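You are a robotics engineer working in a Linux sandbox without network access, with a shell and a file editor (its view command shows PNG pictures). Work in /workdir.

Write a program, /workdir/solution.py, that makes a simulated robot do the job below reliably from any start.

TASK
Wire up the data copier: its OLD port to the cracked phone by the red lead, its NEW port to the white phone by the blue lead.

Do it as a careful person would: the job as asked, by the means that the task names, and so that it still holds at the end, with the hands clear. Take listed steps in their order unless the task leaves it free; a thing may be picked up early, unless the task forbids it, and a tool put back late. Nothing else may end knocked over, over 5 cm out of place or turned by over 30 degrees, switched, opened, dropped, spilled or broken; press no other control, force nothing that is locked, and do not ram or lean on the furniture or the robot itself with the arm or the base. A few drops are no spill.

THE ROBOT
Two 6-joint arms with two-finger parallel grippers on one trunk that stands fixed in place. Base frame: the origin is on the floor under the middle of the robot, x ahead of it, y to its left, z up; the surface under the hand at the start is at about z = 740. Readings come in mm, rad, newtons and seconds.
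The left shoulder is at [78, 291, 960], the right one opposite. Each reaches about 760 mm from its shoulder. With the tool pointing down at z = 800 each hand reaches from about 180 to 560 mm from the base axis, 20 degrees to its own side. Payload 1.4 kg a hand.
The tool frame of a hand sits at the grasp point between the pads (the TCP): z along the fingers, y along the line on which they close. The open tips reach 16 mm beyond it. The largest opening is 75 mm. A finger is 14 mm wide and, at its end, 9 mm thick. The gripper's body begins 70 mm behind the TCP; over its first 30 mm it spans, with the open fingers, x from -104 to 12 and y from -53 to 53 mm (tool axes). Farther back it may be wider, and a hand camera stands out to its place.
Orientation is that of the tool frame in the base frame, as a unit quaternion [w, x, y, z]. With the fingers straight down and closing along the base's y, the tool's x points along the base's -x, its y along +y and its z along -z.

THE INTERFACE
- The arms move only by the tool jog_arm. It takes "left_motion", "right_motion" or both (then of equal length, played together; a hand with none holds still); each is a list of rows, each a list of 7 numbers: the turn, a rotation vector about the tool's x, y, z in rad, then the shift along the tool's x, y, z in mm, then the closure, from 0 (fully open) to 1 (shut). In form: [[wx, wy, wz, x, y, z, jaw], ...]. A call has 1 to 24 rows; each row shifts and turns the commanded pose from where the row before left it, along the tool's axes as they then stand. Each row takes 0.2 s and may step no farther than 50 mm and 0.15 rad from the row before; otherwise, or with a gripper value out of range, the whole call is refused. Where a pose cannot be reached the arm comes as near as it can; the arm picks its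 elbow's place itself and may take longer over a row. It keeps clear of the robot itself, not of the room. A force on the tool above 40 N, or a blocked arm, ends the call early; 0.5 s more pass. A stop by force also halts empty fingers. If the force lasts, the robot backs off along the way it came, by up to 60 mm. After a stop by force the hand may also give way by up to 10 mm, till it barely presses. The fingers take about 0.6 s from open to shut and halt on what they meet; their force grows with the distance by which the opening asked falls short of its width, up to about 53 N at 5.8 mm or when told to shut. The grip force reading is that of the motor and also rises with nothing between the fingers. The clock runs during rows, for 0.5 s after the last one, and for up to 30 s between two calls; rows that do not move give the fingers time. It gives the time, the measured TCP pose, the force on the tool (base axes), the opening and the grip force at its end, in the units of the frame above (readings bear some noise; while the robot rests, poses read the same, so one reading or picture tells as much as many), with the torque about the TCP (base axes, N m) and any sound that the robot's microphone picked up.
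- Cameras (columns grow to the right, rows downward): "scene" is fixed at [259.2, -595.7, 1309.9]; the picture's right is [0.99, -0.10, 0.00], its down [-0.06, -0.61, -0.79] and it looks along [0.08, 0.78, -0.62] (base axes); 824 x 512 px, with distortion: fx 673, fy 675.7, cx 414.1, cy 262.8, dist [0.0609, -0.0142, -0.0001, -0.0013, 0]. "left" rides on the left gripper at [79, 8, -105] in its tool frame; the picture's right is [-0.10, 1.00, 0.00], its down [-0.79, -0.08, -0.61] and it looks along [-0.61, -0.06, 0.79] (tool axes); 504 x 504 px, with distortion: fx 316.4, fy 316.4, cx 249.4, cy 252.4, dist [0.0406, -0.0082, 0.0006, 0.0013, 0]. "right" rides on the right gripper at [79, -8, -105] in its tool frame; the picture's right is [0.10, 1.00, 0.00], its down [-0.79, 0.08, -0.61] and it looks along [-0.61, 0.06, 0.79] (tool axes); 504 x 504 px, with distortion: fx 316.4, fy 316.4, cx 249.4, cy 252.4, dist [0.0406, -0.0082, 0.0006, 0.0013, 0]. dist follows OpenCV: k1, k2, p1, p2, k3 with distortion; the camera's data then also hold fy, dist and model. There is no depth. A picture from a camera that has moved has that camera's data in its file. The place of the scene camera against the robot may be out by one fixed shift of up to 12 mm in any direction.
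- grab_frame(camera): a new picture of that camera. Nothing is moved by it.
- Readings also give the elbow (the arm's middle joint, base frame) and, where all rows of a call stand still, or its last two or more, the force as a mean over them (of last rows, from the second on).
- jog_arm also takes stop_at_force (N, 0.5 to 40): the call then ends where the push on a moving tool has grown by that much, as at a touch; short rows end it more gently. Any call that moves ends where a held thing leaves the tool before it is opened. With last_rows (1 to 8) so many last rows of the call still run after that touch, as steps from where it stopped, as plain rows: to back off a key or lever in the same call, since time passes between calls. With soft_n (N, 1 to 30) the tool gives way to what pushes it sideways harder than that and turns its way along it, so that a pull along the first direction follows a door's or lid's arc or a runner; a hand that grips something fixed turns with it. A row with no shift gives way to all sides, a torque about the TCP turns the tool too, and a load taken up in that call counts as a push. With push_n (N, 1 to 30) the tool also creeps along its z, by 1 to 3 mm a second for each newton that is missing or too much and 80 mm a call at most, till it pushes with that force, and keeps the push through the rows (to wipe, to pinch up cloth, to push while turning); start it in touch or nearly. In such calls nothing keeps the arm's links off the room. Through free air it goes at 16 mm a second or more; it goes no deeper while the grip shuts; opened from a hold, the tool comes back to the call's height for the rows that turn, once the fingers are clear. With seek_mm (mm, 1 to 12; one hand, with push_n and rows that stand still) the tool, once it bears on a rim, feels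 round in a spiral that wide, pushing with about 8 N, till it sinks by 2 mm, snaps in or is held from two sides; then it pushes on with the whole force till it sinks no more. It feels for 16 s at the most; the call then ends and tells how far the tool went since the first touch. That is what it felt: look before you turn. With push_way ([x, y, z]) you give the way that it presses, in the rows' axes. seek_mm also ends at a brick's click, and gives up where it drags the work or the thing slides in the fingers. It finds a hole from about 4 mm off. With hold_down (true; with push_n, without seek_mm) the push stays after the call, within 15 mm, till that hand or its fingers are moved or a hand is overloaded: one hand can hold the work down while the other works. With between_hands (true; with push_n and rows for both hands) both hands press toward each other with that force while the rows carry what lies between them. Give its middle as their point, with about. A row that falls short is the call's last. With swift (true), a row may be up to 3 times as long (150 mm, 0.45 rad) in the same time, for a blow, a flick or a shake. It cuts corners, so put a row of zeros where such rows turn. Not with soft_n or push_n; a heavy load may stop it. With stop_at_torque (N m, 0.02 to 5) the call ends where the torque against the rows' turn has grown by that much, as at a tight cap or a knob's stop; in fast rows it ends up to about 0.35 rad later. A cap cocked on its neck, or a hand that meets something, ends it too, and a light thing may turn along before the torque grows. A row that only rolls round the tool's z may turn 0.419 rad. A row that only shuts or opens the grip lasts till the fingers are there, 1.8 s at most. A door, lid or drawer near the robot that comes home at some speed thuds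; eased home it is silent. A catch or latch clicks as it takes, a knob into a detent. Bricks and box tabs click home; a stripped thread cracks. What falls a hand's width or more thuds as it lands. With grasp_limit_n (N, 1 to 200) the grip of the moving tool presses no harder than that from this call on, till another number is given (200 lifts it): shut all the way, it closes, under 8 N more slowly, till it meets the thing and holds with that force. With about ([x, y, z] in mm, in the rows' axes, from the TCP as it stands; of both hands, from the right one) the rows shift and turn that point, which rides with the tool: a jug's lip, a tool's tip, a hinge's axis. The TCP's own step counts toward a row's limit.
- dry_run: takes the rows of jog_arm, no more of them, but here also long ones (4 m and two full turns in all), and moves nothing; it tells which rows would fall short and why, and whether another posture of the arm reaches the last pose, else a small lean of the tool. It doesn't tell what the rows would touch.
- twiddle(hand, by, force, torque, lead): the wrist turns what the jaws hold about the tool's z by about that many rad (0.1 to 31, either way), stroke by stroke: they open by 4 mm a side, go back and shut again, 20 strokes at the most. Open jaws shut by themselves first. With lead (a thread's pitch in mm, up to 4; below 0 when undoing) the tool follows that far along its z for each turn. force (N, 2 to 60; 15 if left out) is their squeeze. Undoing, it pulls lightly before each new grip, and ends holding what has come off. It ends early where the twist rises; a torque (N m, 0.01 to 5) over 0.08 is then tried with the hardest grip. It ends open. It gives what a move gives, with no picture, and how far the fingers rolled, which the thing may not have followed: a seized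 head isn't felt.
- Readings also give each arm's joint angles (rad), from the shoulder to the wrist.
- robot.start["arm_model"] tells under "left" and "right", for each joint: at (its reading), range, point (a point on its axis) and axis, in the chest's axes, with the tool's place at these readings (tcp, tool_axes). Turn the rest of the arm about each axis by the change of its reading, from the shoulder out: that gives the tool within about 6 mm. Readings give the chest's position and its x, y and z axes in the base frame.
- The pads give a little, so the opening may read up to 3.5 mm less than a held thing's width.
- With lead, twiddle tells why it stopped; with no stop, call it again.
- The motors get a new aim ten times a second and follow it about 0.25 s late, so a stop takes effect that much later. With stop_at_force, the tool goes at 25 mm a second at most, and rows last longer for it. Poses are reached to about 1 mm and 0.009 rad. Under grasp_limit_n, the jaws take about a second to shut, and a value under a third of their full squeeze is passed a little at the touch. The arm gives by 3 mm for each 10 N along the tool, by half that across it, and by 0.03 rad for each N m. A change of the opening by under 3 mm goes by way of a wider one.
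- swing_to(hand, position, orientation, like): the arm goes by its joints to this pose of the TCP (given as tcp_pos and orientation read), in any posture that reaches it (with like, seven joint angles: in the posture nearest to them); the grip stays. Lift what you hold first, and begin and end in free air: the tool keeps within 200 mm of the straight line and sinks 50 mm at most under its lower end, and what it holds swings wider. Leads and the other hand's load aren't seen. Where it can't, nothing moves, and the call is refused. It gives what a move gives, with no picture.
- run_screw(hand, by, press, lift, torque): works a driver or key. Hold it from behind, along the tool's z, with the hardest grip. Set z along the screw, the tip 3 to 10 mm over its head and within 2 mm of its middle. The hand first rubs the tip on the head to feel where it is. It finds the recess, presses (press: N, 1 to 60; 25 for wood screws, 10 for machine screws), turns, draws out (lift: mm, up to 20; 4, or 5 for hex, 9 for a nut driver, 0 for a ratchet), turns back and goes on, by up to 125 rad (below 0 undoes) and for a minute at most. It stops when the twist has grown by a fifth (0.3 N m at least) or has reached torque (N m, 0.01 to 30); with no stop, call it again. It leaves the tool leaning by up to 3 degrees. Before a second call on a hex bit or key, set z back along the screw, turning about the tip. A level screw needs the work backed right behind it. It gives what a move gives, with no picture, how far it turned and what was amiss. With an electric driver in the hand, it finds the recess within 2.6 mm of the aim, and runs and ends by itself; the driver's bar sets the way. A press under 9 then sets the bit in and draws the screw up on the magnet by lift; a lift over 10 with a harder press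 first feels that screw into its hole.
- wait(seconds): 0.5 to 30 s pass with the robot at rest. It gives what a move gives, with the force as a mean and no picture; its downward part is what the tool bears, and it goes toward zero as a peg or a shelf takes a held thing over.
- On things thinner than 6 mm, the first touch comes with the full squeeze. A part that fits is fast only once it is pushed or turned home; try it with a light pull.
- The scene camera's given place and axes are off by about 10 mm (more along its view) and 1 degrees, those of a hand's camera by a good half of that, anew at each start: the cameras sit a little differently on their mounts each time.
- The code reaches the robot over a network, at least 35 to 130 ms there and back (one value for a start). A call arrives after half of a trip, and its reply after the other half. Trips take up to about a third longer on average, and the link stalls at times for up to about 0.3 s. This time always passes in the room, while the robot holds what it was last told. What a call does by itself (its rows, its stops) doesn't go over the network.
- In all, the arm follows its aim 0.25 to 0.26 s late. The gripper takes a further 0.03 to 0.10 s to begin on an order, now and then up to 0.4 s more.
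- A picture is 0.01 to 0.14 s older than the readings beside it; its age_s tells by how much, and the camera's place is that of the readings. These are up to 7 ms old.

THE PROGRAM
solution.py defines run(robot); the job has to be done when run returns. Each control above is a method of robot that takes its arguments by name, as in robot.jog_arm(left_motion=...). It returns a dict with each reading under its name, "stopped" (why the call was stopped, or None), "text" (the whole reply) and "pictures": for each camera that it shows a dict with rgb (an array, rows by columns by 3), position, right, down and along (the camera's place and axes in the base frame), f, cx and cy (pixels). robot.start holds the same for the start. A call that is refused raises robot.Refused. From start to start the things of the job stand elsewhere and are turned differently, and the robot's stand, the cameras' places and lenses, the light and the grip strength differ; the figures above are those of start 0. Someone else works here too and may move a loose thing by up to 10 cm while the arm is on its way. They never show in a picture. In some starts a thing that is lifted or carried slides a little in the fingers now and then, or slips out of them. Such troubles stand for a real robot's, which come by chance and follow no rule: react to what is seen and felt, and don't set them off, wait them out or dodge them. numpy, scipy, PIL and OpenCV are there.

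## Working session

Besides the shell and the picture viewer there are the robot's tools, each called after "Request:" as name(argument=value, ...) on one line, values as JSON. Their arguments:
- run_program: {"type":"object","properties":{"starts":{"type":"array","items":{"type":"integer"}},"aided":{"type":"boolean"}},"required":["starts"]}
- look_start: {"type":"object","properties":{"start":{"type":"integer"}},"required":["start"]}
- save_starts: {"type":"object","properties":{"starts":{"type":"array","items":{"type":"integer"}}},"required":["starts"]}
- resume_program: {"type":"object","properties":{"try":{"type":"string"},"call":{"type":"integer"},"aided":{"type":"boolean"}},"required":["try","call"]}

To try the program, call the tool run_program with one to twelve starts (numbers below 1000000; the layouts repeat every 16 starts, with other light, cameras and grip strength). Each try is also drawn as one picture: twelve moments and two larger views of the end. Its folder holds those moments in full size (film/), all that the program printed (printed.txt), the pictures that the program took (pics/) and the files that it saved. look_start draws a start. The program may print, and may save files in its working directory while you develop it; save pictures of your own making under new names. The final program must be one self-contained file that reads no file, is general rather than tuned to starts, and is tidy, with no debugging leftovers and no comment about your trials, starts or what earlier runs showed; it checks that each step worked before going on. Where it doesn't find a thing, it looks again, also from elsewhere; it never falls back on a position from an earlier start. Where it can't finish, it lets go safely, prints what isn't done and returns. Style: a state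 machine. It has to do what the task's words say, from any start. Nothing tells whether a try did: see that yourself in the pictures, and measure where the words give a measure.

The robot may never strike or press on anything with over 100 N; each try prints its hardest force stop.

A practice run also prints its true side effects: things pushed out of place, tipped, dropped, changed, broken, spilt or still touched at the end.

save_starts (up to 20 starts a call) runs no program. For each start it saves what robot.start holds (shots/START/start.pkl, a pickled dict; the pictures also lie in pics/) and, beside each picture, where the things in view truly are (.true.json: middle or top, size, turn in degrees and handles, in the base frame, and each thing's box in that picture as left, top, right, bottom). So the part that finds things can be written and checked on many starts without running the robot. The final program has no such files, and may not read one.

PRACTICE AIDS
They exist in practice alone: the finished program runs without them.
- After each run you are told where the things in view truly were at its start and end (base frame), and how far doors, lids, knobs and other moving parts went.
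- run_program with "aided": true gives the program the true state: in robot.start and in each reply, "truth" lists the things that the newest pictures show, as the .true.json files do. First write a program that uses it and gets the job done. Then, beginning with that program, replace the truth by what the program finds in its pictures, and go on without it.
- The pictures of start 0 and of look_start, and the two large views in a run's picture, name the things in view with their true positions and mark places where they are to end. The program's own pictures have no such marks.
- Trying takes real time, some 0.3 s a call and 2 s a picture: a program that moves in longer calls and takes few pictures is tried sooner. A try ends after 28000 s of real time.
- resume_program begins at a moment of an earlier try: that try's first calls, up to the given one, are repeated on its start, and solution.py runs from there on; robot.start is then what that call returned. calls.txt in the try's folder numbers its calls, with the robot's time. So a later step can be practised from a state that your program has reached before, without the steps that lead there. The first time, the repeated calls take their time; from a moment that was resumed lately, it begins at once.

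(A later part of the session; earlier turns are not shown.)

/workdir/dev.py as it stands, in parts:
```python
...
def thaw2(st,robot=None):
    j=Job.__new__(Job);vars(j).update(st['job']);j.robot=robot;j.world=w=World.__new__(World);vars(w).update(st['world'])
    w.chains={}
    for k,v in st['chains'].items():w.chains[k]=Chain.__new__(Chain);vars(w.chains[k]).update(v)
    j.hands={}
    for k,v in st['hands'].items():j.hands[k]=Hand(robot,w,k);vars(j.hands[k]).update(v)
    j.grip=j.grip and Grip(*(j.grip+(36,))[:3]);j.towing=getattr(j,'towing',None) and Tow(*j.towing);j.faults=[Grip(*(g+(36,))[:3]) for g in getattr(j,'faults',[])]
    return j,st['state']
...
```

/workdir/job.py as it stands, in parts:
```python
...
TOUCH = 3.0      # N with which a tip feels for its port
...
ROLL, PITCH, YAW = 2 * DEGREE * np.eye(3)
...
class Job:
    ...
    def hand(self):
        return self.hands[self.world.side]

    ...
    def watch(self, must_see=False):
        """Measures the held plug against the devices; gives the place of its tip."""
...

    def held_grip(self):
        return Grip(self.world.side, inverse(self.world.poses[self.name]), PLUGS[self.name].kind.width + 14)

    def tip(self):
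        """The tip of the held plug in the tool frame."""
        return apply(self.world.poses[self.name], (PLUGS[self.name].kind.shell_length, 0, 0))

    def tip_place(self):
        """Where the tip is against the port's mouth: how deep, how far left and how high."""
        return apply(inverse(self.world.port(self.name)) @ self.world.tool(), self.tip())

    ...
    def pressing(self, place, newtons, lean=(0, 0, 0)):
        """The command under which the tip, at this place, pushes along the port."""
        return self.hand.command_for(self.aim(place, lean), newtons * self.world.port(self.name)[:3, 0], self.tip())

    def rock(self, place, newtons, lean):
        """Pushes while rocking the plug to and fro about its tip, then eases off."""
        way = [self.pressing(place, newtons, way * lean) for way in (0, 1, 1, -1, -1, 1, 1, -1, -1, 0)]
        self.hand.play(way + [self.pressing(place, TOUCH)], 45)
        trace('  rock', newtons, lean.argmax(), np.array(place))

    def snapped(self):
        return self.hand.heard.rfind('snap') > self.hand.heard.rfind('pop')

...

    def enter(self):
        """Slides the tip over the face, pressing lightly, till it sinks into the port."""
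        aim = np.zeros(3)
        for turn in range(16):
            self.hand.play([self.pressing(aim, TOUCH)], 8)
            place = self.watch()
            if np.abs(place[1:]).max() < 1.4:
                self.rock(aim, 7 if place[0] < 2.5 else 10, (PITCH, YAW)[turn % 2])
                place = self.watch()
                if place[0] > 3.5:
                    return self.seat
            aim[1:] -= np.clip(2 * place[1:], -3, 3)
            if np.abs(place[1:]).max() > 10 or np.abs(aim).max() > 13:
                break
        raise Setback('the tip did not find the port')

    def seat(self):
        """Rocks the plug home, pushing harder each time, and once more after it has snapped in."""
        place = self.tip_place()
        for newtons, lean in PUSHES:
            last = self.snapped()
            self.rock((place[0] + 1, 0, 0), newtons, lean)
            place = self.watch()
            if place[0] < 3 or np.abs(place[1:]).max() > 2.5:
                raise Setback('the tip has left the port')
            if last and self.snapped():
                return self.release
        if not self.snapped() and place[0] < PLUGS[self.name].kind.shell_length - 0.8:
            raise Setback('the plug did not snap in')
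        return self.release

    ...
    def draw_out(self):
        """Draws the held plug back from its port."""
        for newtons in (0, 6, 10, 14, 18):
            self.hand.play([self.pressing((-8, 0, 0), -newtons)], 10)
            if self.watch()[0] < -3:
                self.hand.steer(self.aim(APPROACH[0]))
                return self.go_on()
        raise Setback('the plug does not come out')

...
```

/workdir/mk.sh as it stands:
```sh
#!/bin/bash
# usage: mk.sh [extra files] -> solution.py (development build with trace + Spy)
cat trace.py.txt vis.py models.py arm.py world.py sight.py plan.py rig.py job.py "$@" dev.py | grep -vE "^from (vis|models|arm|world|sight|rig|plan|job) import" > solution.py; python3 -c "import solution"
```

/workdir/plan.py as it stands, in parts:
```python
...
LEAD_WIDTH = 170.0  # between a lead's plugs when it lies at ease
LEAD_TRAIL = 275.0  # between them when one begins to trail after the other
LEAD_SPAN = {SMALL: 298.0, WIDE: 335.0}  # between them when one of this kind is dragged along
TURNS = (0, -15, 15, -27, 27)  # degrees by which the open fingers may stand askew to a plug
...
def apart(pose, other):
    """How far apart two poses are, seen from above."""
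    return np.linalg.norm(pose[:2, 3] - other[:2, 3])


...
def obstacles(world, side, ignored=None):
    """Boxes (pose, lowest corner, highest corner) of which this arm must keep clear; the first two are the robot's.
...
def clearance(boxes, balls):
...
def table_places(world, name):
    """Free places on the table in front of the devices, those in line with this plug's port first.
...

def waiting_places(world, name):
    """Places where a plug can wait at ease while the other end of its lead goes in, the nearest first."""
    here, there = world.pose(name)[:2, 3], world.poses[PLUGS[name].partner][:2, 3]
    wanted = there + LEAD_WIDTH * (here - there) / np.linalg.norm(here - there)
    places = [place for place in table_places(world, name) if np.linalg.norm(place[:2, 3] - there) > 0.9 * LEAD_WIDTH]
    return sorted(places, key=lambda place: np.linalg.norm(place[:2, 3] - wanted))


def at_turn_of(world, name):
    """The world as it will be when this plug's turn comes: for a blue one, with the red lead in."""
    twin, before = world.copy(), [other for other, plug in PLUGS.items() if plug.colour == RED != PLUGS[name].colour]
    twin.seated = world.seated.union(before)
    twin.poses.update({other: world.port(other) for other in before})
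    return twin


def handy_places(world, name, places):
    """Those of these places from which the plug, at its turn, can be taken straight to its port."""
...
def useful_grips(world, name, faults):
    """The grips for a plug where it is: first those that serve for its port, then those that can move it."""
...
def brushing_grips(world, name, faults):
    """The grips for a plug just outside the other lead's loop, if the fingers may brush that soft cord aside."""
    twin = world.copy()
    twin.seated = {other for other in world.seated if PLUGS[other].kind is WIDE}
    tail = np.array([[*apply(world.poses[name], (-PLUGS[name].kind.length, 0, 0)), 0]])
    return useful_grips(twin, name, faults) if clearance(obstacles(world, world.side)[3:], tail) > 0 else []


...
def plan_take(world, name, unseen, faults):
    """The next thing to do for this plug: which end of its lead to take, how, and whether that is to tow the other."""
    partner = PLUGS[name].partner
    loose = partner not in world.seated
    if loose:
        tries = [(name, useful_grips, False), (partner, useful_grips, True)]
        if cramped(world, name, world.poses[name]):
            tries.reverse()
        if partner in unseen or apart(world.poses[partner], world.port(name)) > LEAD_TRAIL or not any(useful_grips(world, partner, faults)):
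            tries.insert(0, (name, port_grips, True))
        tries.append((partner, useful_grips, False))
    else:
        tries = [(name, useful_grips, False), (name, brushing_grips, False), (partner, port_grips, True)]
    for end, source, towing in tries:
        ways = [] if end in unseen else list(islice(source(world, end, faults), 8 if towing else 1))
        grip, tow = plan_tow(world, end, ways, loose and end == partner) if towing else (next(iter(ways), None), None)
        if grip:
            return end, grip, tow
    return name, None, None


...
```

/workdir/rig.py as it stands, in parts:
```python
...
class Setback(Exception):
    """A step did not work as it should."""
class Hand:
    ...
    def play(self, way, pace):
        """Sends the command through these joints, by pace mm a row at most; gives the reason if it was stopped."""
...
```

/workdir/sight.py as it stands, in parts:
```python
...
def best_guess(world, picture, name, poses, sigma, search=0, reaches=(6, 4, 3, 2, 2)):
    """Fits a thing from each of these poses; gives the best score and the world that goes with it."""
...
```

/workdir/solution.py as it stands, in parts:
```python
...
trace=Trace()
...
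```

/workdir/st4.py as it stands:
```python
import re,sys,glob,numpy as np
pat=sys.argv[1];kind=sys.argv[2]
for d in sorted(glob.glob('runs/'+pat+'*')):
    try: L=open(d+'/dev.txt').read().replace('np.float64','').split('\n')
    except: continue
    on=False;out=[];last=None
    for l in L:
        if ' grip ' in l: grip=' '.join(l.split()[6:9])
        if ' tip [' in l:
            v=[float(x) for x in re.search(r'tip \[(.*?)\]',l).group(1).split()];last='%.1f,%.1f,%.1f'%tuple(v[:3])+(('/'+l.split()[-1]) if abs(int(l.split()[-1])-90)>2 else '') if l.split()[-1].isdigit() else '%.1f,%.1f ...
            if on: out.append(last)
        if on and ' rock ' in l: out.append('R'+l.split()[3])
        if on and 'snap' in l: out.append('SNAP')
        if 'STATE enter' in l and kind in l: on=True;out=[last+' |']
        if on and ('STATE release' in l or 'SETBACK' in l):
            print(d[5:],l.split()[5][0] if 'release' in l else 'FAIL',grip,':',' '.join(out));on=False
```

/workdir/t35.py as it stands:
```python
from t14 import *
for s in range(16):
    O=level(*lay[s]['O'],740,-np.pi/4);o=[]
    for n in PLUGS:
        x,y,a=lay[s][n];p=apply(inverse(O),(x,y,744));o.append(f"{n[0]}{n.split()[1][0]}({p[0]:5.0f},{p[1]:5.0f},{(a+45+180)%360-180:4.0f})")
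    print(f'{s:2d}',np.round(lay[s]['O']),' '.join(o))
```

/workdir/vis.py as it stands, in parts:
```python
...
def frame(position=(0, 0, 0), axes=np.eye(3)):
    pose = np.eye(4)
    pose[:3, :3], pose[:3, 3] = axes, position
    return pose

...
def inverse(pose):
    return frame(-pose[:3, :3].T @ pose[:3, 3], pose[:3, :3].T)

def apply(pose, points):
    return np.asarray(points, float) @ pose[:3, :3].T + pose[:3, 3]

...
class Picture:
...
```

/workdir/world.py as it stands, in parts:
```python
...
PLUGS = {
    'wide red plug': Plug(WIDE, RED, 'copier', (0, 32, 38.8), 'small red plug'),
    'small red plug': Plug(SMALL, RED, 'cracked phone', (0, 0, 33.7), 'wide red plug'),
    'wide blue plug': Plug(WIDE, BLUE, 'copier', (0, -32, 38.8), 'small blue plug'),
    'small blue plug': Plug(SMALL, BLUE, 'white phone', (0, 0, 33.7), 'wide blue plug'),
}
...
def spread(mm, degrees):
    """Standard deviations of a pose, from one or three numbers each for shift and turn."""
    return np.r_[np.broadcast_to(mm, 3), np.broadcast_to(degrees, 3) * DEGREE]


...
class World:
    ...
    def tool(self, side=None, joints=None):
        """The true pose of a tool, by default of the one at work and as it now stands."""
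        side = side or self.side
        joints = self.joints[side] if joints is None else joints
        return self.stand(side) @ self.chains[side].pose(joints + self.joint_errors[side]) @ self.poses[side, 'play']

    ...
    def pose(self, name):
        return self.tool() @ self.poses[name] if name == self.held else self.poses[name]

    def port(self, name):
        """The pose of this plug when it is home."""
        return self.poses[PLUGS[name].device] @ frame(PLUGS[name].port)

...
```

```bash
cd /workdir && export OMP_NUM_THREADS=1 OPENBLAS_NUM_THREADS=1 && cat > t43.py <<'EOF'
# fits of the held plug at home with several priors, against the port
from off import *
import sys
D=[]
for d in sorted(sum([glob.glob(f'runs/{a}*') for a in ('021','022','023','024','025','026')],[])):
    S=pickle.load(open(d+'/states.pkl','rb'));L=pickle.load(open(d+'/log.pkl','rb'));cs=sorted(S);h0=None;fresh=False
    for c in cs:
        st=S[c]['state']
        if st=='grasp':fresh=True
        if st=='carry' and fresh:
            j,_=thaw2(S[c]);h0=j.hold;fresh=False
        if st=='release' and L[c][0]=='grab_frame':
            j,_=thaw2(S[c]);D.append((d[5:],j.name,j.world,Picture(L[c][1]['pictures'][j.world.side]),h0))
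print(len(D))
for label,sig in [('iso',spread(1.5,.5)),('2.5/1',spread((2.5,1.5,1),.5)),('2.5/.7',spread((2.5,1.5,.7),.5)),('2.5/1 p1.5',spread((2.5,1.5,1),(.5,1.5,.5))),('2/1 p1',spread((2,1.5,1),(.5,1,.5))),('3/1 p3',spread((3,1.5,1),(.5,3,.5)))]:
    R={'w':[],'s':[]}
    for run,name,w,p,h0 in D:
        s,t=best_guess(w,p,name,[h0],sig,0,(4,3,2,2));k=PLUGS[name].kind
        e=apply(inverse(t.port(name))@t.pose(name),(k.shell_length,0,0))-(k.shell_length,0,0);R[name[0]].append([*e,s])
    for k,v in R.items():
        v=np.array(v);print(label,k,'mean',v.mean(0).round(2).tolist(),'sd',v.std(0).round(2).tolist(),'depth',np.sort(v[:,0])[[0,1,2,-3,-2,-1]],'z',np.sort(v[:,2])[[0,1,2,-3,-2,-1]])
EOF
python3 t43.py; python3 st4.py "02[4-6]" wide | cut -c1-260
```

```text
90
iso w mean [0.03, 0.02, 0.22, 0.83] sd [1.36, 0.23, 0.42, 0.13] depth [-4.9 -4.5 -1.8  1.9  2.6  3.3] z [-1.1 -1.1 -0.5  0.6  0.8  1.3]
iso s mean [-0.65, 0.07, 0.1, 0.84] sd [0.6, 0.11, 0.55, 0.08] depth [-2.2 -2.  -1.6  0.2  0.7  0.9] z [-1.3 -1.1 -1.1  0.9  0.9  1. ]
2.5/1 w mean [-0.05, 0.02, 0.26, 0.83] sd [1.31, 0.22, 0.56, 0.12] depth [-5.1 -3.5 -1.8  1.6  2.2  3.3] z [-1.8 -1.6 -0.4  1.   1.   1.3]
2.5/1 s mean [-0.75, 0.08, 0.12, 0.84] sd [0.7, 0.11, 0.69, 0.08] depth [-2.4 -2.2 -2.2  0.2  0.4  1. ] z [-1.5 -1.4 -1.2  1.   1.1  1.3]
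2.5/.7 w mean [-0.21, 0.02, 0.33, 0.83] sd [1.32, 0.21, 0.65, 0.13] depth [-5.1 -3.3 -2.   1.8  2.1  2.7] z [-1.9 -1.8 -0.6  1.2  1.4  1.4]
2.5/.7 s mean [-0.67, 0.07, 0.07, 0.83] sd [0.78, 0.12, 0.73, 0.08] depth [-2.6 -2.4 -2.3  0.3  0.6  1.1] z [-1.6 -1.5 -1.4  1.1  1.2  1.5]
2.5/1 p1.5 w mean [-0.17, 0.05, 0.21, 0.84] sd [1.17, 0.19, 0.56, 0.13] depth [-4.6 -3.7 -1.5  1.5  1.9  2.7] z [-1.7 -1.7 -0.5  1.   1.   1.2]
2.5/1 p1.5 s mean [-0.53, 0.07, 0.23, 0.86] sd [0.66, 0.11, 0.7, 0.07] depth [-2.1 -2.  -1.6  0.3  0.4  0.8] z [-1.5 -1.4 -1.1  1.1  1.2  1.5]
2/1 p1 w mean [-0.08, 0.08, 0.24, 0.83] sd [1.22, 0.21, 0.49, 0.13] depth [-4.4 -4.1 -1.7  1.7  2.2  3. ] z [-1.5 -1.3 -0.4  0.9  0.9  1.3]
2/1 p1 s mean [-0.59, 0.07, 0.16, 0.85] sd [0.63, 0.11, 0.66, 0.08] depth [-2.2 -1.8 -1.7  0.2  0.4  0.9] z [-1.5 -1.3 -1.2  1.   1.   1.2]
3/1 p3 w mean [-0.3, 0.06, 0.14, 0.84] sd [1.19, 0.21, 0.57, 0.15] depth [-5.1 -3.8 -1.6  1.5  1.5  2.3] z [-1.8 -1.8 -0.7  0.9  1.1  1.1]
3/1 p3 s mean [-0.25, 0.07, 0.38, 0.88] sd [0.7, 0.13, 0.62, 0.06] depth [-2.  -1.8 -1.6  0.7  0.7  0.9] z [-1.5 -0.9 -0.8  1.1  1.4  1.6]
024_start15 r left tilt 34 : -1.9,-0.3,2.1 | 0.8,-0.8,1.5 1.1,-0.4,1.0 R7 2.5,-0.2,1.0 2.6,-0.2,1.0 SNAP R10 7.9,0.0,1.0 R12 8.2,0.3,1.3/87
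024_start15 FAIL left tilt 46 : -0.2,-0.1,3.3 | 3.7,-0.4,6.5
024_start15 b left tilt 46 : -3.8,-0.8,-0.2 | 3.8,-0.5,5.1 3.7,-0.5,3.3 5.5,-0.6,0.3 R10 8.6,-0.1,0.4 SNAP R12 13.3,-0.1,0.7 R14 13.3,-0.1,0.4/87
024_start4 r left tilt 34 : -4.8,1.1,0.2 | 3.0,0.8,0.3 R10 6.1,0.6,0.4 SNAP R12 10.3,0.3,0.2 R14 10.3,0.3,0.0
024_start4 b left tilt 34 : -6.1,-0.1,-3.8 | 0.3,-2.5,1.0 0.2,-2.4,0.8 0.3,-2.2,0.5 1.4,-0.2,0.2 R7 3.9,0.2,0.2 SNAP R12 9.0,0.1,0.4 R14 9.1,-0.1,0.2
024_start5 r left tilt 34 : -5.1,-0.5,-1.9 | 2.0,-0.7,0.5 R7 4.2,-0.3,0.5 SNAP R12 9.6,-0.2,0.5 R14 9.6,0.1,0.4
024_start5 b right tilt 28 : -5.6,-0.2,-0.8 | 1.8,-0.5,-0.4/93 R7 3.8,-0.5,-0.4/95 SNAP R12 9.2,-0.2,0.0/95 R14 9.3,-0.2,-0.2/93
024_start6 r left tilt 34 : 0.2,-1.6,5.8 | 1.4,-2.3,4.6 1.5,-2.0,1.9 1.5,-1.8,1.5 3.2,0.2,-0.1 R10 6.2,0.4,-0.0 SNAP R12 10.3,0.4,-0.0 R14 10.3,0.2,-0.2
024_start8 r left tilt 34 : -3.7,-0.5,0.3 | 1.0,-1.4,3.9 1.1,-1.3,3.7 1.7,0.3,2.0 2.8,0.5,0.8 R10 5.6,0.1,0.8 SNAP R12 10.3,-0.1,0.7 R14 10.4,-0.2,0.5/87
024_start8 r left tilt 34 : -5.9,1.7,-3.7 | 3.2,0.9,2.8 4.5,0.8,0.2 R10 7.4,0.0,0.2 SNAP R12 11.8,-0.3,-0.0 R14 11.9,-0.2,-0.2/87
025_start13 r left tilt 34 : -2.5,-1.2,1.3 | 1.3,-1.2,3.7 2.7,-0.2,0.4 R10 5.8,0.1,0.5 SNAP R12 10.5,0.2,0.4 R14 10.4,0.2,0.2
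025_start13 b left tilt 34 : -3.5,-2.4,1.1 | -3.2,-2.4,0.2 -3.2,-2.1,-0.3 -3.0,-0.9,-1.1 R7 0.8,0.6,0.2/93 1.1,0.2,0.8/93 R7 1.2,0.6,0.9/93 1.2,0.6,0.9/93 R7 1.8,0.7,0.8/93 1.8,0.7,0.8/93 R7 2.1,0.7,0.8/93 2.3,0.6,0.8/93 SNAP R7 4.6,0.5,0.8/94 R12 6.1,0.4,0.9/
025_start6 r left tilt 34 : -2.1,-2.7,3.1 | 2.1,-2.6,4.1 2.2,-2.0,3.1 4.0,-0.4,0.2 R10 6.8,-0.1,0.2 SNAP R12 11.1,0.0,0.2 R14 11.1,-0.0,-0.0
025_start8 r left tilt 34 : -4.4,-1.7,-0.5/94 | 1.0,-2.5,2.9/95 1.1,-2.1,1.4/95 3.2,0.2,-0.3/93 R10 5.6,0.2,-0.2/94 SNAP R12 9.7,0.0,0.1/94 R14 9.9,-0.1,-0.1
026_start5 r left tilt 34 : -5.4,-0.5,-2.0 | 2.3,-0.8,0.6 R7 4.3,-0.3,0.6 SNAP R12 9.6,-0.3,0.6 R14 9.6,-0.0,0.4
026_start5 b right tilt 40 : -4.3,-0.0,-0.4 | -1.6,0.6,0.6 R7 0.7,-0.6,0.8/93 0.6,-0.7,0.9/93 R7 1.0,-0.6,0.8/93 1.0,-0.6,0.8/93 R7 1.6,-0.7,0.8/94 1.6,-0.7,0.7/94 R7 1.8,-0.6,0.7/94 1.9,0.1,0.8/94 R7 2.5,-0.3,0.7/95 2.4,-0.5,0.7/95 R7 3.0,-0.2,0.7/95 3.1,-0.5
026_start6 r left tilt 34 : -2.5,0.5,0.5 | 1.5,-0.4,3.0 1.9,-0.3,2.1 2.9,-0.5,0.6 R10 6.2,-0.2,0.5 SNAP R12 10.3,0.0,0.4 R14 10.3,-0.0,0.2
026_start6 b left tilt 40 : -4.1,-3.1,-1.0 | 1.5,-3.2,4.6 1.4,-3.1,4.2 1.4,-2.6,3.7 3.2,0.6,0.7 R10 6.1,0.3,0.6 SNAP R12 10.6,0.2,0.5 R14 10.6,0.1,0.4
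026_start8 r left tilt 34 : -7.0,-1.6,-8.1 | 1.2,-2.8,-1.0 1.1,-2.3,-0.2 1.2,-1.7,-0.4 1.6,1.1,-0.0 R7 3.3,0.7,-0.0 3.3,0.8,-0.0 R10 5.1,0.4,0.1 SNAP R12 10.0,0.2,0.1 R14 10.0,0.1,0.0
026_start8 b left tilt 34 : -3.7,-3.8,-0.9 | 0.7,-4.0,1.4 0.7,-3.8,1.1 0.7,-2.3,-0.2 2.8,0.1,0.1 R10 5.2,0.2,0.1 SNAP R12 9.7,-0.0,0.3 R14 9.7,-0.1,0.2
```

```bash
cd /workdir && mkdir -p old/v6 && cp *.py old/v6/ 2>/dev/null; python3 - <<'EOF'
import re
s=open('job.py').read()
a=s.index('    def enter(self):');b=s.index('    def seat(self):')
s=s[:a]+'''    def enter(self):
        """Slides the tip over the face, pressing lightly, till the port's mouth catches it, and rocks it in."""
        aim = np.zeros(3)
        self.hand.play([self.pressing(aim, TOUCH)], 8)
        place = self.feel_face()
        face = place[0]
        for turn in range(18):
            near = np.abs(place[1:]).max() < 2
            caught = near and place[0] > min(face + 0.6, 2.5)
            if caught and turn and (place[0] > 3.5 or self.snapped()):
                return self.seat
            aim[1:] = 0.6 * aim[1:] - place[1:] if caught else aim[1:] - np.clip(2 * place[1:], -3, 3)
            if np.abs(place[1:]).max() > 10 or np.abs(aim).max() > 13:
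                break
            if near:
                self.rock((place[0], *aim[1:]), 10 if caught else 7, (PITCH, YAW)[turn % 2])
            else:
                self.hand.play([self.pressing(aim, TOUCH)], 8)
            place = self.watch()
        raise Setback('the tip did not find the port')

'''+s[b:]
s=s.replace('''    def held_grip(self):''','''    def feel_face(self):
        """Like watch, with the tip on the face: the touch tells how far along the line of sight the plug sits."""
        world, place = self.world, self.watch()
        sight = self.tip() - world.poses[world.side, 'mount'][:3, 3]
        deepest = 2.0 if np.abs(place[1:]).max() > 2 else 3.0
        share = (np.clip(place[0], 0.7, deepest) - place[0]) / (world.port(self.name)[:3, 0] @ world.tool()[:3, :3] @ sight)
        self.hold = world.poses[self.name] = frame(share * sight) @ world.poses[self.name]
        trace('  face', self.tip_place())
        return self.tip_place()

    def held_grip(self):''')
s=s.replace('''        for newtons in (0, 6, 10, 14, 18):
            self.hand.play([self.pressing((-8, 0, 0), -newtons)], 10)
''','''        for newtons in (0, 3, 6, 9, 12, 16):
            self.hand.play([self.pressing((-8, 0, 0), -newtons, way * YAW) for way in (1, -1, 1, -1, 0)], 20)
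''')
open('job.py','w').write(s)
p=open('plan.py').read()
p=p.replace("LEAD_TRAIL = 275.0","LEAD_TRAIL = 285.0").replace("WIDE: 335.0","WIDE: 356.0")
p=p.replace("""        if partner in unseen or apart(world.poses[partner], world.port(name)) > LEAD_TRAIL or not any(useful_grips(world, partner, faults)):
""","""        if partner in unseen or not any(chain(useful_grips(world, partner, faults), brushing_grips(world, partner, faults))):
""")
a=p.index('def waiting_places');b=p.index('def at_turn_of')
p=p[:a]+'''def waiting_places(world, name):
    """Places where a plug can wait while the other end of its lead goes in, the best first.

    It should neither shove that end nor, as it trails after it to its port, come up against the other lead.
    """
    partner, loops = PLUGS[name].partner, obstacles(at_turn_of(world, name), world.side)
    port = world.port(partner)

    def cost(place):
        away = apart(place, port)
        trailed = port[:3, 3] + (place[:3, 3] - port[:3, 3]) * min(1, LEAD_TRAIL / away)
        gap = clearance(loops[3:], np.array([[*trailed[:2], place[2, 3], 0]]))
        return max(0, 45 - gap) + max(0, 0.9 * LEAD_WIDTH - apart(place, world.poses[partner])) + 0.05 * away
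    return sorted(table_places(world, name), key=cost)


'''+p[b:]
open('plan.py','w').write(p)
EOF
./mk.sh; cat t13.py t42.py; python3 t35.py
```

```text
from t14 import *
import time,sys
def gs(g):
    if g is None:return 'none'
    T=g.tool;return f"{g.side[0]}{round(np.degrees(np.arcsin(-T[2,0])))}"+(f"/{round(np.degrees(np.arctan2(-T[0,1],T[1,1])))}" if T[1,1]<.99 else '')
def cf(w,P):return apply(inverse(w.poses['copier']),P[:3,3])[:2].round()
for s in map(int,sys.argv[1:]):
    w=mk(s);t0=time.time();out=[]
    for n,p in PLUGS.items():
        x,y,a=lay[s][n];w.poses[n]=level(x,y,744,a*DEGREE)@frame(((p.kind.length+8-p.kind.shell_length)/2,0,0))
    for n in ('wide red plug','small red plug','small blue plug','wide blue plug'):
        e,g,T=plan_take(w,n,[],[]);out.append(e[0]+':'+gs(g)+('' if g is None or can_insert(w,e,g) else '*'))
        if T:
            w.poses[PLUGS[e].partner]=T.arrival;out[-1]+=f' tow {cf(w,T.goal)}{cf(w,T.arrival)}'
            if e!=n:
                e,g,T=plan_take(w,n,[],[]);out.append(e[0]+':'+gs(g)+('' if g is None or can_insert(w,e,g) else '*'))
        w.poses[n]=w.port(n);w.seated.add(n)
    print(s,' | '.join(out),round(time.time()-t0,1),flush=True)
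# plan_take at saved states: RUN:call:name
from off import *
import sys,time
def gs(g):
    if g is None:return 'none'
    T=g.tool;return f"{g.side[0]}{round(np.degrees(np.arcsin(-T[2,0])))}/{round(np.degrees(np.arctan2(-T[0,1],T[1,1])))}/o{g.opening}"
for a in sys.argv[1:]:
    run,call,n=a.split(':');n={'w':'wide ','s':'small '}[n[0]]+{'r':'red','b':'blue'}[n[1]]+' plug'
    S=pickle.load(open(f'runs/{run}/states.pkl','rb'));c=min(k for k in S if k>=int(call));j,st=thaw2(S[c]);w=j.world;t0=time.time()
    cf=lambda P:deg(offset(w.poses['copier'],P))[[0,1,5]].round()
    e,g,T=plan_take(w,n,[],[]);print(a,st,cf(w.poses[n]),cf(w.poses[PLUGS[n].partner]),'->',e,gs(g),T and (cf(T.goal),cf(T.arrival)),round(time.time()-t0),flush=True)
 0 [445. -91.] wr( -120,   49, -16) sr(  -57,  189, -34) wb(  -64,  -53, -41) sb( -148, -183, -23)
 1 [ 445. -162.] wr(  -67,  145, -22) sr(   10,  278, -40) wb( -130,   23,   6) sb(  -93, -128,  24)
 2 [ 409. -128.] wr(  -53,   78,  12) sr(  -64,  233,  -6) wb( -173,   30,  -2) sb( -158, -123,  16)
 3 [ 444. -162.] wr(  -58,   79,   5) sr(  -48,  234, -13) wb(  -56,  -97,  -1) sb(  -37, -251,  17)
 4 [ 409. -127.] wr(  -91,   -6,   9) sr(  -95,  149,  -9) wb( -117, -105,  12) sb(  -63, -251,  30)
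 5 [ 410. -126.] wr( -128,   93, -25) sr(  -44,  222, -43) wb(  -41,  -35, -43) sb( -130, -162, -25)
 6 [ 373. -233.] wr(  -55,  102,  13) sr(  -68,  257,  -5) wb(  -94,  -15,  -1) sb(  -76, -169,  17)
 7 [ 480. -197.] wr(  -50,  119,   2) sr(  -33,  273, -16) wb( -187,   -7,  11) sb( -136, -154,  29)
 8 [ 374. -162.] wr(  -47,  132,  -8) sr(   -4,  281, -26) wb( -139,  -53,  20) sb(  -65, -189,  38)
 9 [ 480. -127.] wr(  -55,  106,  42) sr( -141,  234,  24) wb( -161,   -9,  23) sb(  -81, -141,  41)
10 [480. -56.] wr( -159,   96, -30) sr(  -63,  218, -48) wb( -108,  -74, -13) sb( -121, -228,   5)
11 [480. -56.] wr(  -66,   35,   6) sr(  -60,  190, -12) wb(  -50, -105, -25) sb(  -95, -253,  -7)
12 [445. -91.] wr( -127,  102, -25) sr(  -43,  231, -43) wb( -174,   -7,  32) sb(  -75, -126,  50)
13 [ 409. -126.] wr(  -39,  114,   2) sr(  -24,  268, -16) wb(  -80,   13, -13) sb(  -94, -141,   5)
14 [482. -58.] wr( -119,    2,  10) sr( -124,  157,  -8) wb(  -81,  -72,   2) sb(  -54, -225,  20)
15 [ 409. -128.] wr(  -74,    3,  10) sr(  -80,  157,  -8) wb(  -72,  -58,   2) sb(  -47, -211,  20)
```

Request:
run_program(starts=[38,40,37,48,49,51], aided=true)

```text
start 38: the program ran to its end; ended at 460 s after 227 calls; force stops 0; side effects: none; picture: runs/027_start38/film.png
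truly, at the start (base frame, mm): red data lead middle [395.0, -7.0, 742.0]; wide red plug middle [407.0, -122.0, 744.0], turned -122.0 degrees; small red plug middle [507.0, -3.0, 744.0], turned -140.0 degrees; blue data lead middle [180.0, -188.0, 742.0]; wide blue plug middle [296.0, -177.0, 744.0], turned -136.0 degrees; small blue plug middle [200.0, -299.0, 744.0], turned -118.0 degrees; mailer left inner wall middle [93.0, -409.0, 741.0], turned to 0.0 degrees (shut 90.0, open 0.0); mailer left wall top middle [68.0, -434.0, 741.0], turned to 0.0 degrees (shut 90.0, open 0.0); mailer left outer wall middle [43.0, -459.0, 741.0], turned to -0.0 degrees (shut 90.0, open 0.0); mailer left back ear middle [97.0, -529.0, 741.0], turned to 0.0 degrees (shut 90.0, open 0.0)
truly, at the end (base frame, mm): red data lead middle [382.0, -85.0, 762.0]; wide red plug middle [387.0, -200.0, 779.0], turned -135.0 degrees; small red plug middle [495.0, -92.0, 774.0], turned -135.0 degrees; blue data lead middle [226.0, -241.0, 759.0]; wide blue plug middle [341.0, -245.0, 778.0], turned -135.0 degrees; small blue plug middle [233.0, -354.0, 774.0], turned -135.0 degrees; mailer left back ear middle [97.0, -529.0, 741.0], turned to 0.0 degrees (shut 90.0, open 0.0); mailer left lid wing middle [154.0, -598.0, 741.0], turned to 0.0 degrees (shut 90.0, open 0.0); mailer left outer wall middle [43.0, -459.0, 741.0], turned to -0.0 degrees (shut 90.0, open 0.0); mailer back wall middle [13.0, -615.0, 741.0], turned to -0.0 degrees (shut 90.0, open 0.0); mailer left wall top middle [68.0, -434.0, 741.0], turned to 0.0 degrees (shut 90.0, open 0.0); mailer lid middle [75.0, -676.0, 741.0], turned to -0.0 degrees (shut 90.0, open 0.0); mailer left inner wall middle [93.0, -409.0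, 741.0], turned to 0.0 degrees (shut 90.0, open 0.0); mailer middle [-50.0, -552.0, 741.0], turned -135.0 degrees; mailer tuck flap middle [134.0, -736.0, 741.0], turned to -0.0 degrees (shut 90.0, open 0.0); mailer left front ear middle [-27.0, -405.0, 741.0], turned to -0.0 degrees (shut 90.0, open 0.0)
truly, parts that move: mailer left inner wall turns from 90 (shut) to 0 (open) degrees: 0 at the start, 0 to 0 on the way, 0 at the end; mailer left wall top turns from 90 (shut) to 0 (open) degrees: 0 at the start, 0 to 0 on the way, 0 at the end; mailer left outer wall turns from 90 (shut) to 0 (open) degrees: -0 at the start, -0 to -0 on the way, -0 at the end; mailer left back ear turns from 90 (shut) to 0 (open) degrees: 0 at the start, 0 to 0 on the way, 0 at the end; mailer left front ear turns from 90 (shut) to 0 (open) degrees: -0 at the start, -0 to -0 on the way, -0 at the end; mailer back wall turns from 90 (shut) to 0 (open) degrees: -0 at the start, -0 to -0 on the way, -0 at the end; mailer front wall turns from 90 (shut) to 0 (open) degrees: 0 at the start, 0 to 0 on the way, 0 at the end; mailer left lid wing turns from 90 (shut) to 0 (open) degrees: 0 at the start, 0 to 0 on the way, 0 at the end
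All four plugs are home.

start 40: the program ran to its end; ended at 490 s after 227 calls; force stops 0; side effects: none; picture: runs/027_start40/film.png
truly, at the start (base frame, mm): red data lead middle [464.0, 76.0, 742.0]; wide red plug middle [434.0, -36.0, 744.0], turned -143.0 degrees; small red plug middle [570.0, 39.0, 744.0], turned -161.0 degrees; blue data lead middle [135.0, -154.0, 742.0]; wide blue plug middle [238.0, -101.0, 744.0], turned -115.0 degrees; small blue plug middle [194.0, -250.0, 744.0], turned -97.0 degrees
truly, at the end (base frame, mm): red data lead middle [382.0, -14.0, 764.0]; wide red plug middle [387.0, -130.0, 779.0], turned -135.0 degrees; small red plug middle [495.0, -21.0, 774.0], turned -135.0 degrees; blue data lead middle [226.0, -170.0, 758.0]; wide blue plug middle [341.0, -174.0, 777.0], turned -135.0 degrees; small blue plug middle [233.0, -283.0, 774.0], turned -135.0 degrees; mailer lid middle [75.0, -606.0, 741.0], turned to -0.0 degrees (shut 90.0, open 0.0); mailer left lid wing middle [154.0, -527.0, 741.0], turned to 0.0 degrees (shut 90.0, open 0.0); mailer back wall middle [13.0, -544.0, 741.0], turned to -0.0 degrees (shut 90.0, open 0.0); mailer tuck flap middle [134.0, -665.0, 741.0], turned to -0.0 degrees (shut 90.0, open 0.0); mailer left back ear middle [97.0, -458.0, 741.0], turned to 0.0 degrees (shut 90.0, open 0.0); mailer right lid wing middle [-3.0, -684.0, 741.0], turned to 0.0 degrees (shut 90.0, open 0.0); mailer middle [-50.0, -481.0, 741.0], turned -135.0 degrees; mailer leaflet middle [208.0, -809.0, 873.0], turned -135.0 degrees; mailer right back ear middle [-73.0, -628.0, 741.0], turned to 0.0 degrees (shut 90.0, open 0.0); mailer left inner wall middle [93.0, -338.0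, 741.0], turned to 0.0 degrees (shut 90.0, open 0.0)
truly, parts that move: mailer left inner wall turns from 90 (shut) to 0 (open) degrees: 0 at the start, 0 to 0 on the way, 0 at the end; mailer left lid wing turns from 90 (shut) to 0 (open) degrees: 0 at the start, 0 to 0 on the way, 0 at the end; mailer tuck flap turns from 90 (shut) to 0 (open) degrees: -0 at the start, -0 to -0 on the way, -0 at the end; mailer lid turns from 90 (shut) to 0 (open) degrees: -0 at the start, -0 to -0 on the way, -0 at the end; mailer left wall top turns from 90 (shut) to 0 (open) degrees: 0 at the start, 0 to 0 on the way, 0 at the end; mailer left back ear turns from 90 (shut) to 0 (open) degrees: 0 at the start, 0 to 0 on the way, 0 at the end; mailer left outer wall turns from 90 (shut) to 0 (open) degrees: -0 at the start, -0 to -0 on the way, -0 at the end; mailer back wall turns from 90 (shut) to 0 (open) degrees: -0 at the start, -0 to -0 on the way, -0 at the end
All four plugs are home.

start 37: the program ran to its end; ended at 402 s after 203 calls; force stops 0; side effects: none; picture: runs/027_start37/film.png
truly, at the start (base frame, mm): red data lead middle [446.0, 129.0, 742.0]; wide red plug middle [385.0, 30.0, 744.0], turned -160.0 degrees; small red plug middle [536.0, 62.0, 744.0], turned -178.0 degrees; blue data lead middle [264.0, -54.0, 742.0]; wide blue plug middle [357.0, -122.0, 744.0], turned -178.0 degrees; small blue plug middle [204.0, -149.0, 744.0], turned -160.0 degrees; mailer left inner wall middle [129.0, -303.0, 741.0], turned to 0.0 degrees (shut 90.0, open 0.0)
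truly, at the end (base frame, mm): red data lead middle [417.0, 21.0, 763.0]; wide red plug middle [422.0, -94.0, 779.0], turned -135.0 degrees; small red plug middle [531.0, 14.0, 774.0], turned -135.0 degrees; blue data lead middle [261.0, -135.0, 763.0]; wide blue plug middle [377.0, -139.0, 779.0], turned -135.0 degrees; small blue plug middle [269.0, -248.0, 774.0], turned -135.0 degrees; mailer lid middle [111.0, -570.0, 741.0], turned to -0.0 degrees (shut 90.0, open 0.0); mailer back wall middle [49.0, -509.0, 741.0], turned to -0.0 degrees (shut 90.0, open 0.0); mailer tuck flap middle [170.0, -630.0, 741.0], turned to -0.0 degrees (shut 90.0, open 0.0); mailer right lid wing middle [32.0, -649.0, 741.0], turned to 0.0 degrees (shut 90.0, open 0.0); mailer left lid wing middle [189.0, -492.0, 741.0], turned to 0.0 degrees (shut 90.0, open 0.0); mailer right back ear middle [-37.0, -592.0, 741.0], turned to 0.0 degrees (shut 90.0, open 0.0); mailer left back ear middle [133.0, -423.0, 741.0], turned to 0.0 degrees (shut 90.0, open 0.0); mailer leaflet middle [243.0, -773.0, 873.0], turned -135.0 degrees; mailer right outer wall middle [-107.0, -538.0, 741.0], turned to -0.0 degrees (shut 90.0, open 0.0); mailer right wall top middle [-132.0, -563.0, 741.0], turned to 0.0 degrees (shut 90.0, open 0.0)
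truly, parts that move: mailer left inner wall turns from 90 (shut) to 0 (open) degrees: 0 at the start, 0 to 0 on the way, 0 at the end; mailer left back ear turns from 90 (shut) to 0 (open) degrees: 0 at the start, 0 to 0 on the way, 0 at the end; mailer left lid wing turns from 90 (shut) to 0 (open) degrees: 0 at the start, 0 to 0 on the way, 0 at the end; mailer lid turns from 90 (shut) to 0 (open) degrees: -0 at the start, -0 to -0 on the way, -0 at the end; mailer back wall turns from 90 (shut) to 0 (open) degrees: -0 at the start, -0 to -0 on the way, -0 at the end; mailer tuck flap turns from 90 (shut) to 0 (open) degrees: -0 at the start, -0 to -0 on the way, -0 at the end; mailer right lid wing turns from 90 (shut) to 0 (open) degrees: 0 at the start, 0 to 0 on the way, 0 at the end; mailer left outer wall turns from 90 (shut) to 0 (open) degrees: -0 at the start, -0 to -0 on the way, -0 at the end
All four plugs are home.

start 48: the program ran to its end; ended at 401 s after 199 calls; force stops 0; side effects: none; picture: runs/027_start48/film.png
truly, at the start (base frame, mm): red data lead middle [439.0, 135.0, 742.0]; wide red plug middle [395.0, 28.0, 744.0], turned -151.0 degrees; small red plug middle [539.0, 83.0, 744.0], turned -169.0 degrees; blue data lead middle [267.0, -18.0, 742.0]; wide blue plug middle [362.0, -83.0, 744.0], turned -176.0 degrees; small blue plug middle [211.0, -116.0, 744.0], turned -158.0 degrees; mailer left inner wall middle [164.0, -267.0, 741.0], turned to 0.0 degrees (shut 90.0, open 0.0); mailer left wall top middle [139.0, -292.0, 741.0], turned to 0.0 degrees (shut 90.0, open 0.0); mailer left outer wall middle [114.0, -318.0, 741.0], turned to -0.0 degrees (shut 90.0, open 0.0)
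truly, at the end (base frame, mm): red data lead middle [453.0, 57.0, 763.0]; wide red plug middle [457.0, -59.0, 779.0], turned -135.0 degrees; small red plug middle [566.0, 49.0, 774.0], turned -135.0 degrees; blue data lead middle [297.0, -99.0, 764.0]; wide blue plug middle [412.0, -104.0, 779.0], turned -135.0 degrees; small blue plug middle [304.0, -212.0, 774.0], turned -135.0 degrees; mailer right lid wing middle [67.0, -614.0, 741.0], turned to 0.0 degrees (shut 90.0, open 0.0); mailer lid middle [146.0, -535.0, 741.0], turned to -0.0 degrees (shut 90.0, open 0.0); mailer right back ear middle [-2.0, -557.0, 741.0], turned to 0.0 degrees (shut 90.0, open 0.0); mailer back wall middle [84.0, -473.0, 741.0], turned to -0.0 degrees (shut 90.0, open 0.0); mailer tuck flap middle [205.0, -594.0, 741.0], turned to -0.0 degrees (shut 90.0, open 0.0); mailer leaflet middle [278.0, -738.0, 873.0], turned -135.0 degrees; mailer left lid wing middle [224.0, -457.0, 741.0], turned to 0.0 degrees (shut 90.0, open 0.0); mailer right inner wall middle [-122.0, -553.0, 741.0], turned to 0.0 degrees (shut 90.0, open 0.0); mailer left outer wall middle [114.0, -318.0, 741.0], turned to -0.0 degrees (shut 90.0, open 0.0); label feeder middle [-106.0, -786.0, 777.0], turned -135.0 degrees
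truly, parts that move: mailer left inner wall turns from 90 (shut) to 0 (open) degrees: 0 at the start, 0 to 0 on the way, 0 at the end; mailer left wall top turns from 90 (shut) to 0 (open) degrees: 0 at the start, 0 to 0 on the way, 0 at the end; mailer left outer wall turns from 90 (shut) to 0 (open) degrees: -0 at the start, -0 to -0 on the way, -0 at the end; mailer left back ear turns from 90 (shut) to 0 (open) degrees: 0 at the start, 0 to 0 on the way, 0 at the end; mailer left lid wing turns from 90 (shut) to 0 (open) degrees: 0 at the start, 0 to 0 on the way, 0 at the end; mailer back wall turns from 90 (shut) to 0 (open) degrees: -0 at the start, -0 to -0 on the way, -0 at the end; mailer lid turns from 90 (shut) to 0 (open) degrees: -0 at the start, -0 to -0 on the way, -0 at the end; mailer tuck flap turns from 90 (shut) to 0 (open) degrees: -0 at the start, -0 to -0 on the way, -0 at the end
All four plugs are home.

start 49: the program ran to its end; ended at 431 s after 229 calls; force stops 0; side effects: none; picture: runs/027_start49/film.png
truly, at the start (base frame, mm): red data lead middle [556.0, 89.0, 742.0]; wide red plug middle [500.0, -12.0, 744.0], turned -157.0 degrees; small red plug middle [649.0, 27.0, 744.0], turned -175.0 degrees; blue data lead middle [256.0, -79.0, 742.0]; wide blue plug middle [369.0, -54.0, 744.0], turned -129.0 degrees; small blue plug middle [289.0, -187.0, 744.0], turned -111.0 degrees; mailer left inner wall middle [164.0, -338.0, 741.0], turned to 0.0 degrees (shut 90.0, open 0.0)
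truly, at the end (base frame, mm): red data lead middle [453.0, -14.0, 763.0]; wide red plug middle [457.0, -130.0, 779.0], turned -135.0 degrees; small red plug middle [566.0, -22.0, 774.0], turned -135.0 degrees; blue data lead middle [297.0, -170.0, 762.0]; wide blue plug middle [412.0, -175.0, 779.0], turned -135.0 degrees; small blue plug middle [304.0, -283.0, 774.0], turned -135.0 degrees; mailer back wall middle [84.0, -544.0, 741.0], turned to -0.0 degrees (shut 90.0, open 0.0); mailer lid middle [146.0, -606.0, 741.0], turned to -0.0 degrees (shut 90.0, open 0.0); mailer middle [21.0, -481.0, 741.0], turned -135.0 degrees; mailer left back ear middle [168.0, -458.0, 741.0], turned to 0.0 degrees (shut 90.0, open 0.0); mailer left lid wing middle [224.0, -527.0, 741.0], turned to 0.0 degrees (shut 90.0, open 0.0); mailer right back ear middle [-2.0, -628.0, 741.0], turned to 0.0 degrees (shut 90.0, open 0.0); mailer right lid wing middle [67.0, -684.0, 741.0], turned to 0.0 degrees (shut 90.0, open 0.0); mailer tuck flap middle [205.0, -665.0, 741.0], turned to -0.0 degrees (shut 90.0, open 0.0); mailer right outer wall middle [-72.0, -573.0, 741.0], turned to -0.0 degrees (shut 90.0, open 0.0); mailer right wall top middle [-97.0, -599.0, 741.0], turned to 0.0 degrees (shut 90.0, open 0.0)
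truly, parts that move: mailer left inner wall turns from 90 (shut) to 0 (open) degrees: 0 at the start, 0 to 0 on the way, 0 at the end; mailer left wall top turns from 90 (shut) to 0 (open) degrees: 0 at the start, 0 to 0 on the way, 0 at the end; mailer left outer wall turns from 90 (shut) to 0 (open) degrees: -0 at the start, -0 to -0 on the way, -0 at the end; mailer left back ear turns from 90 (shut) to 0 (open) degrees: 0 at the start, 0 to 0 on the way, 0 at the end; mailer left lid wing turns from 90 (shut) to 0 (open) degrees: 0 at the start, 0 to 0 on the way, 0 at the end; mailer lid turns from 90 (shut) to 0 (open) degrees: -0 at the start, -0 to -0 on the way, -0 at the end; mailer tuck flap turns from 90 (shut) to 0 (open) degrees: -0 at the start, -0 to -0 on the way, -0 at the end; mailer back wall turns from 90 (shut) to 0 (open) degrees: -0 at the start, -0 to -0 on the way, -0 at the end
All four plugs are home.

start 51: the program ran to its end; ended at 452 s after 212 calls; force stops 0; side effects: none; picture: runs/027_start51/film.png
truly, at the start (base frame, mm): red data lead middle [463.0, 50.0, 742.0]; wide red plug middle [459.0, -65.0, 744.0], turned -130.0 degrees; small red plug middle [575.0, 37.0, 744.0], turned -148.0 degrees; blue data lead middle [221.0, -202.0, 742.0]; wide blue plug middle [336.0, -191.0, 744.0], turned -136.0 degrees; small blue plug middle [240.0, -313.0, 744.0], turned -118.0 degrees; mailer left inner wall middle [164.0, -338.0, 741.0], turned to 0.0 degrees (shut 90.0, open 0.0); mailer left wall top middle [139.0, -363.0, 741.0], turned to 0.0 degrees (shut 90.0, open 0.0); mailer left outer wall middle [114.0, -388.0, 741.0], turned to -0.0 degrees (shut 90.0, open 0.0); mailer left back ear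 middle [168.0, -458.0, 741.0], turned to 0.0 degrees (shut 90.0, open 0.0); mailer left lid wing middle [224.0, -527.0, 741.0], turned to 0.0 degrees (shut 90.0, open 0.0)
truly, at the end (base frame, mm): red data lead middle [453.0, -14.0, 763.0]; wide red plug middle [457.0, -130.0, 779.0], turned -135.0 degrees; small red plug middle [566.0, -22.0, 774.0], turned -135.0 degrees; blue data lead middle [297.0, -170.0, 763.0]; wide blue plug middle [412.0, -175.0, 779.0], turned -135.0 degrees; small blue plug middle [304.0, -283.0, 774.0], turned -135.0 degrees; mailer back wall middle [84.0, -544.0, 741.0], turned to -0.0 degrees (shut 90.0, open 0.0); mailer lid middle [146.0, -606.0, 741.0], turned to -0.0 degrees (shut 90.0, open 0.0); mailer left back ear middle [168.0, -458.0, 741.0], turned to 0.0 degrees (shut 90.0, open 0.0); mailer left lid wing middle [224.0, -527.0, 741.0], turned to 0.0 degrees (shut 90.0, open 0.0); mailer middle [21.0, -481.0, 741.0], turned -135.0 degrees; mailer tuck flap middle [205.0, -665.0, 741.0], turned to -0.0 degrees (shut 90.0, open 0.0); mailer right back ear middle [-2.0, -628.0, 741.0], turned to 0.0 degrees (shut 90.0, open 0.0); mailer right lid wing middle [67.0, -684.0, 741.0], turned to 0.0 degrees (shut 90.0, open 0.0); mailer left outer wall middle [114.0, -388.0, 741.0], turned to -0.0 degrees (shut 90.0, open 0.0); mailer left wall top middle [139.0, -363.0, 741.0], turned to 0.0 degrees (shut 90.0, open 0.0)
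truly, parts that move: mailer left inner wall turns from 90 (shut) to 0 (open) degrees: 0 at the start, 0 to 0 on the way, 0 at the end; mailer left wall top turns from 90 (shut) to 0 (open) degrees: 0 at the start, 0 to 0 on the way, 0 at the end; mailer left outer wall turns from 90 (shut) to 0 (open) degrees: -0 at the start, -0 to -0 on the way, -0 at the end; mailer left back ear turns from 90 (shut) to 0 (open) degrees: 0 at the start, 0 to 0 on the way, 0 at the end; mailer left lid wing turns from 90 (shut) to 0 (open) degrees: 0 at the start, 0 to 0 on the way, 0 at the end; mailer lid turns from 90 (shut) to 0 (open) degrees: -0 at the start, -0 to -0 on the way, -0 at the end; mailer back wall turns from 90 (shut) to 0 (open) degrees: -0 at the start, -0 to -0 on the way, -0 at the end; mailer right back ear turns from 90 (shut) to 0 (open) degrees: 0 at the start, 0 to 0 on the way, 0 at the end
All four plugs are home.
```

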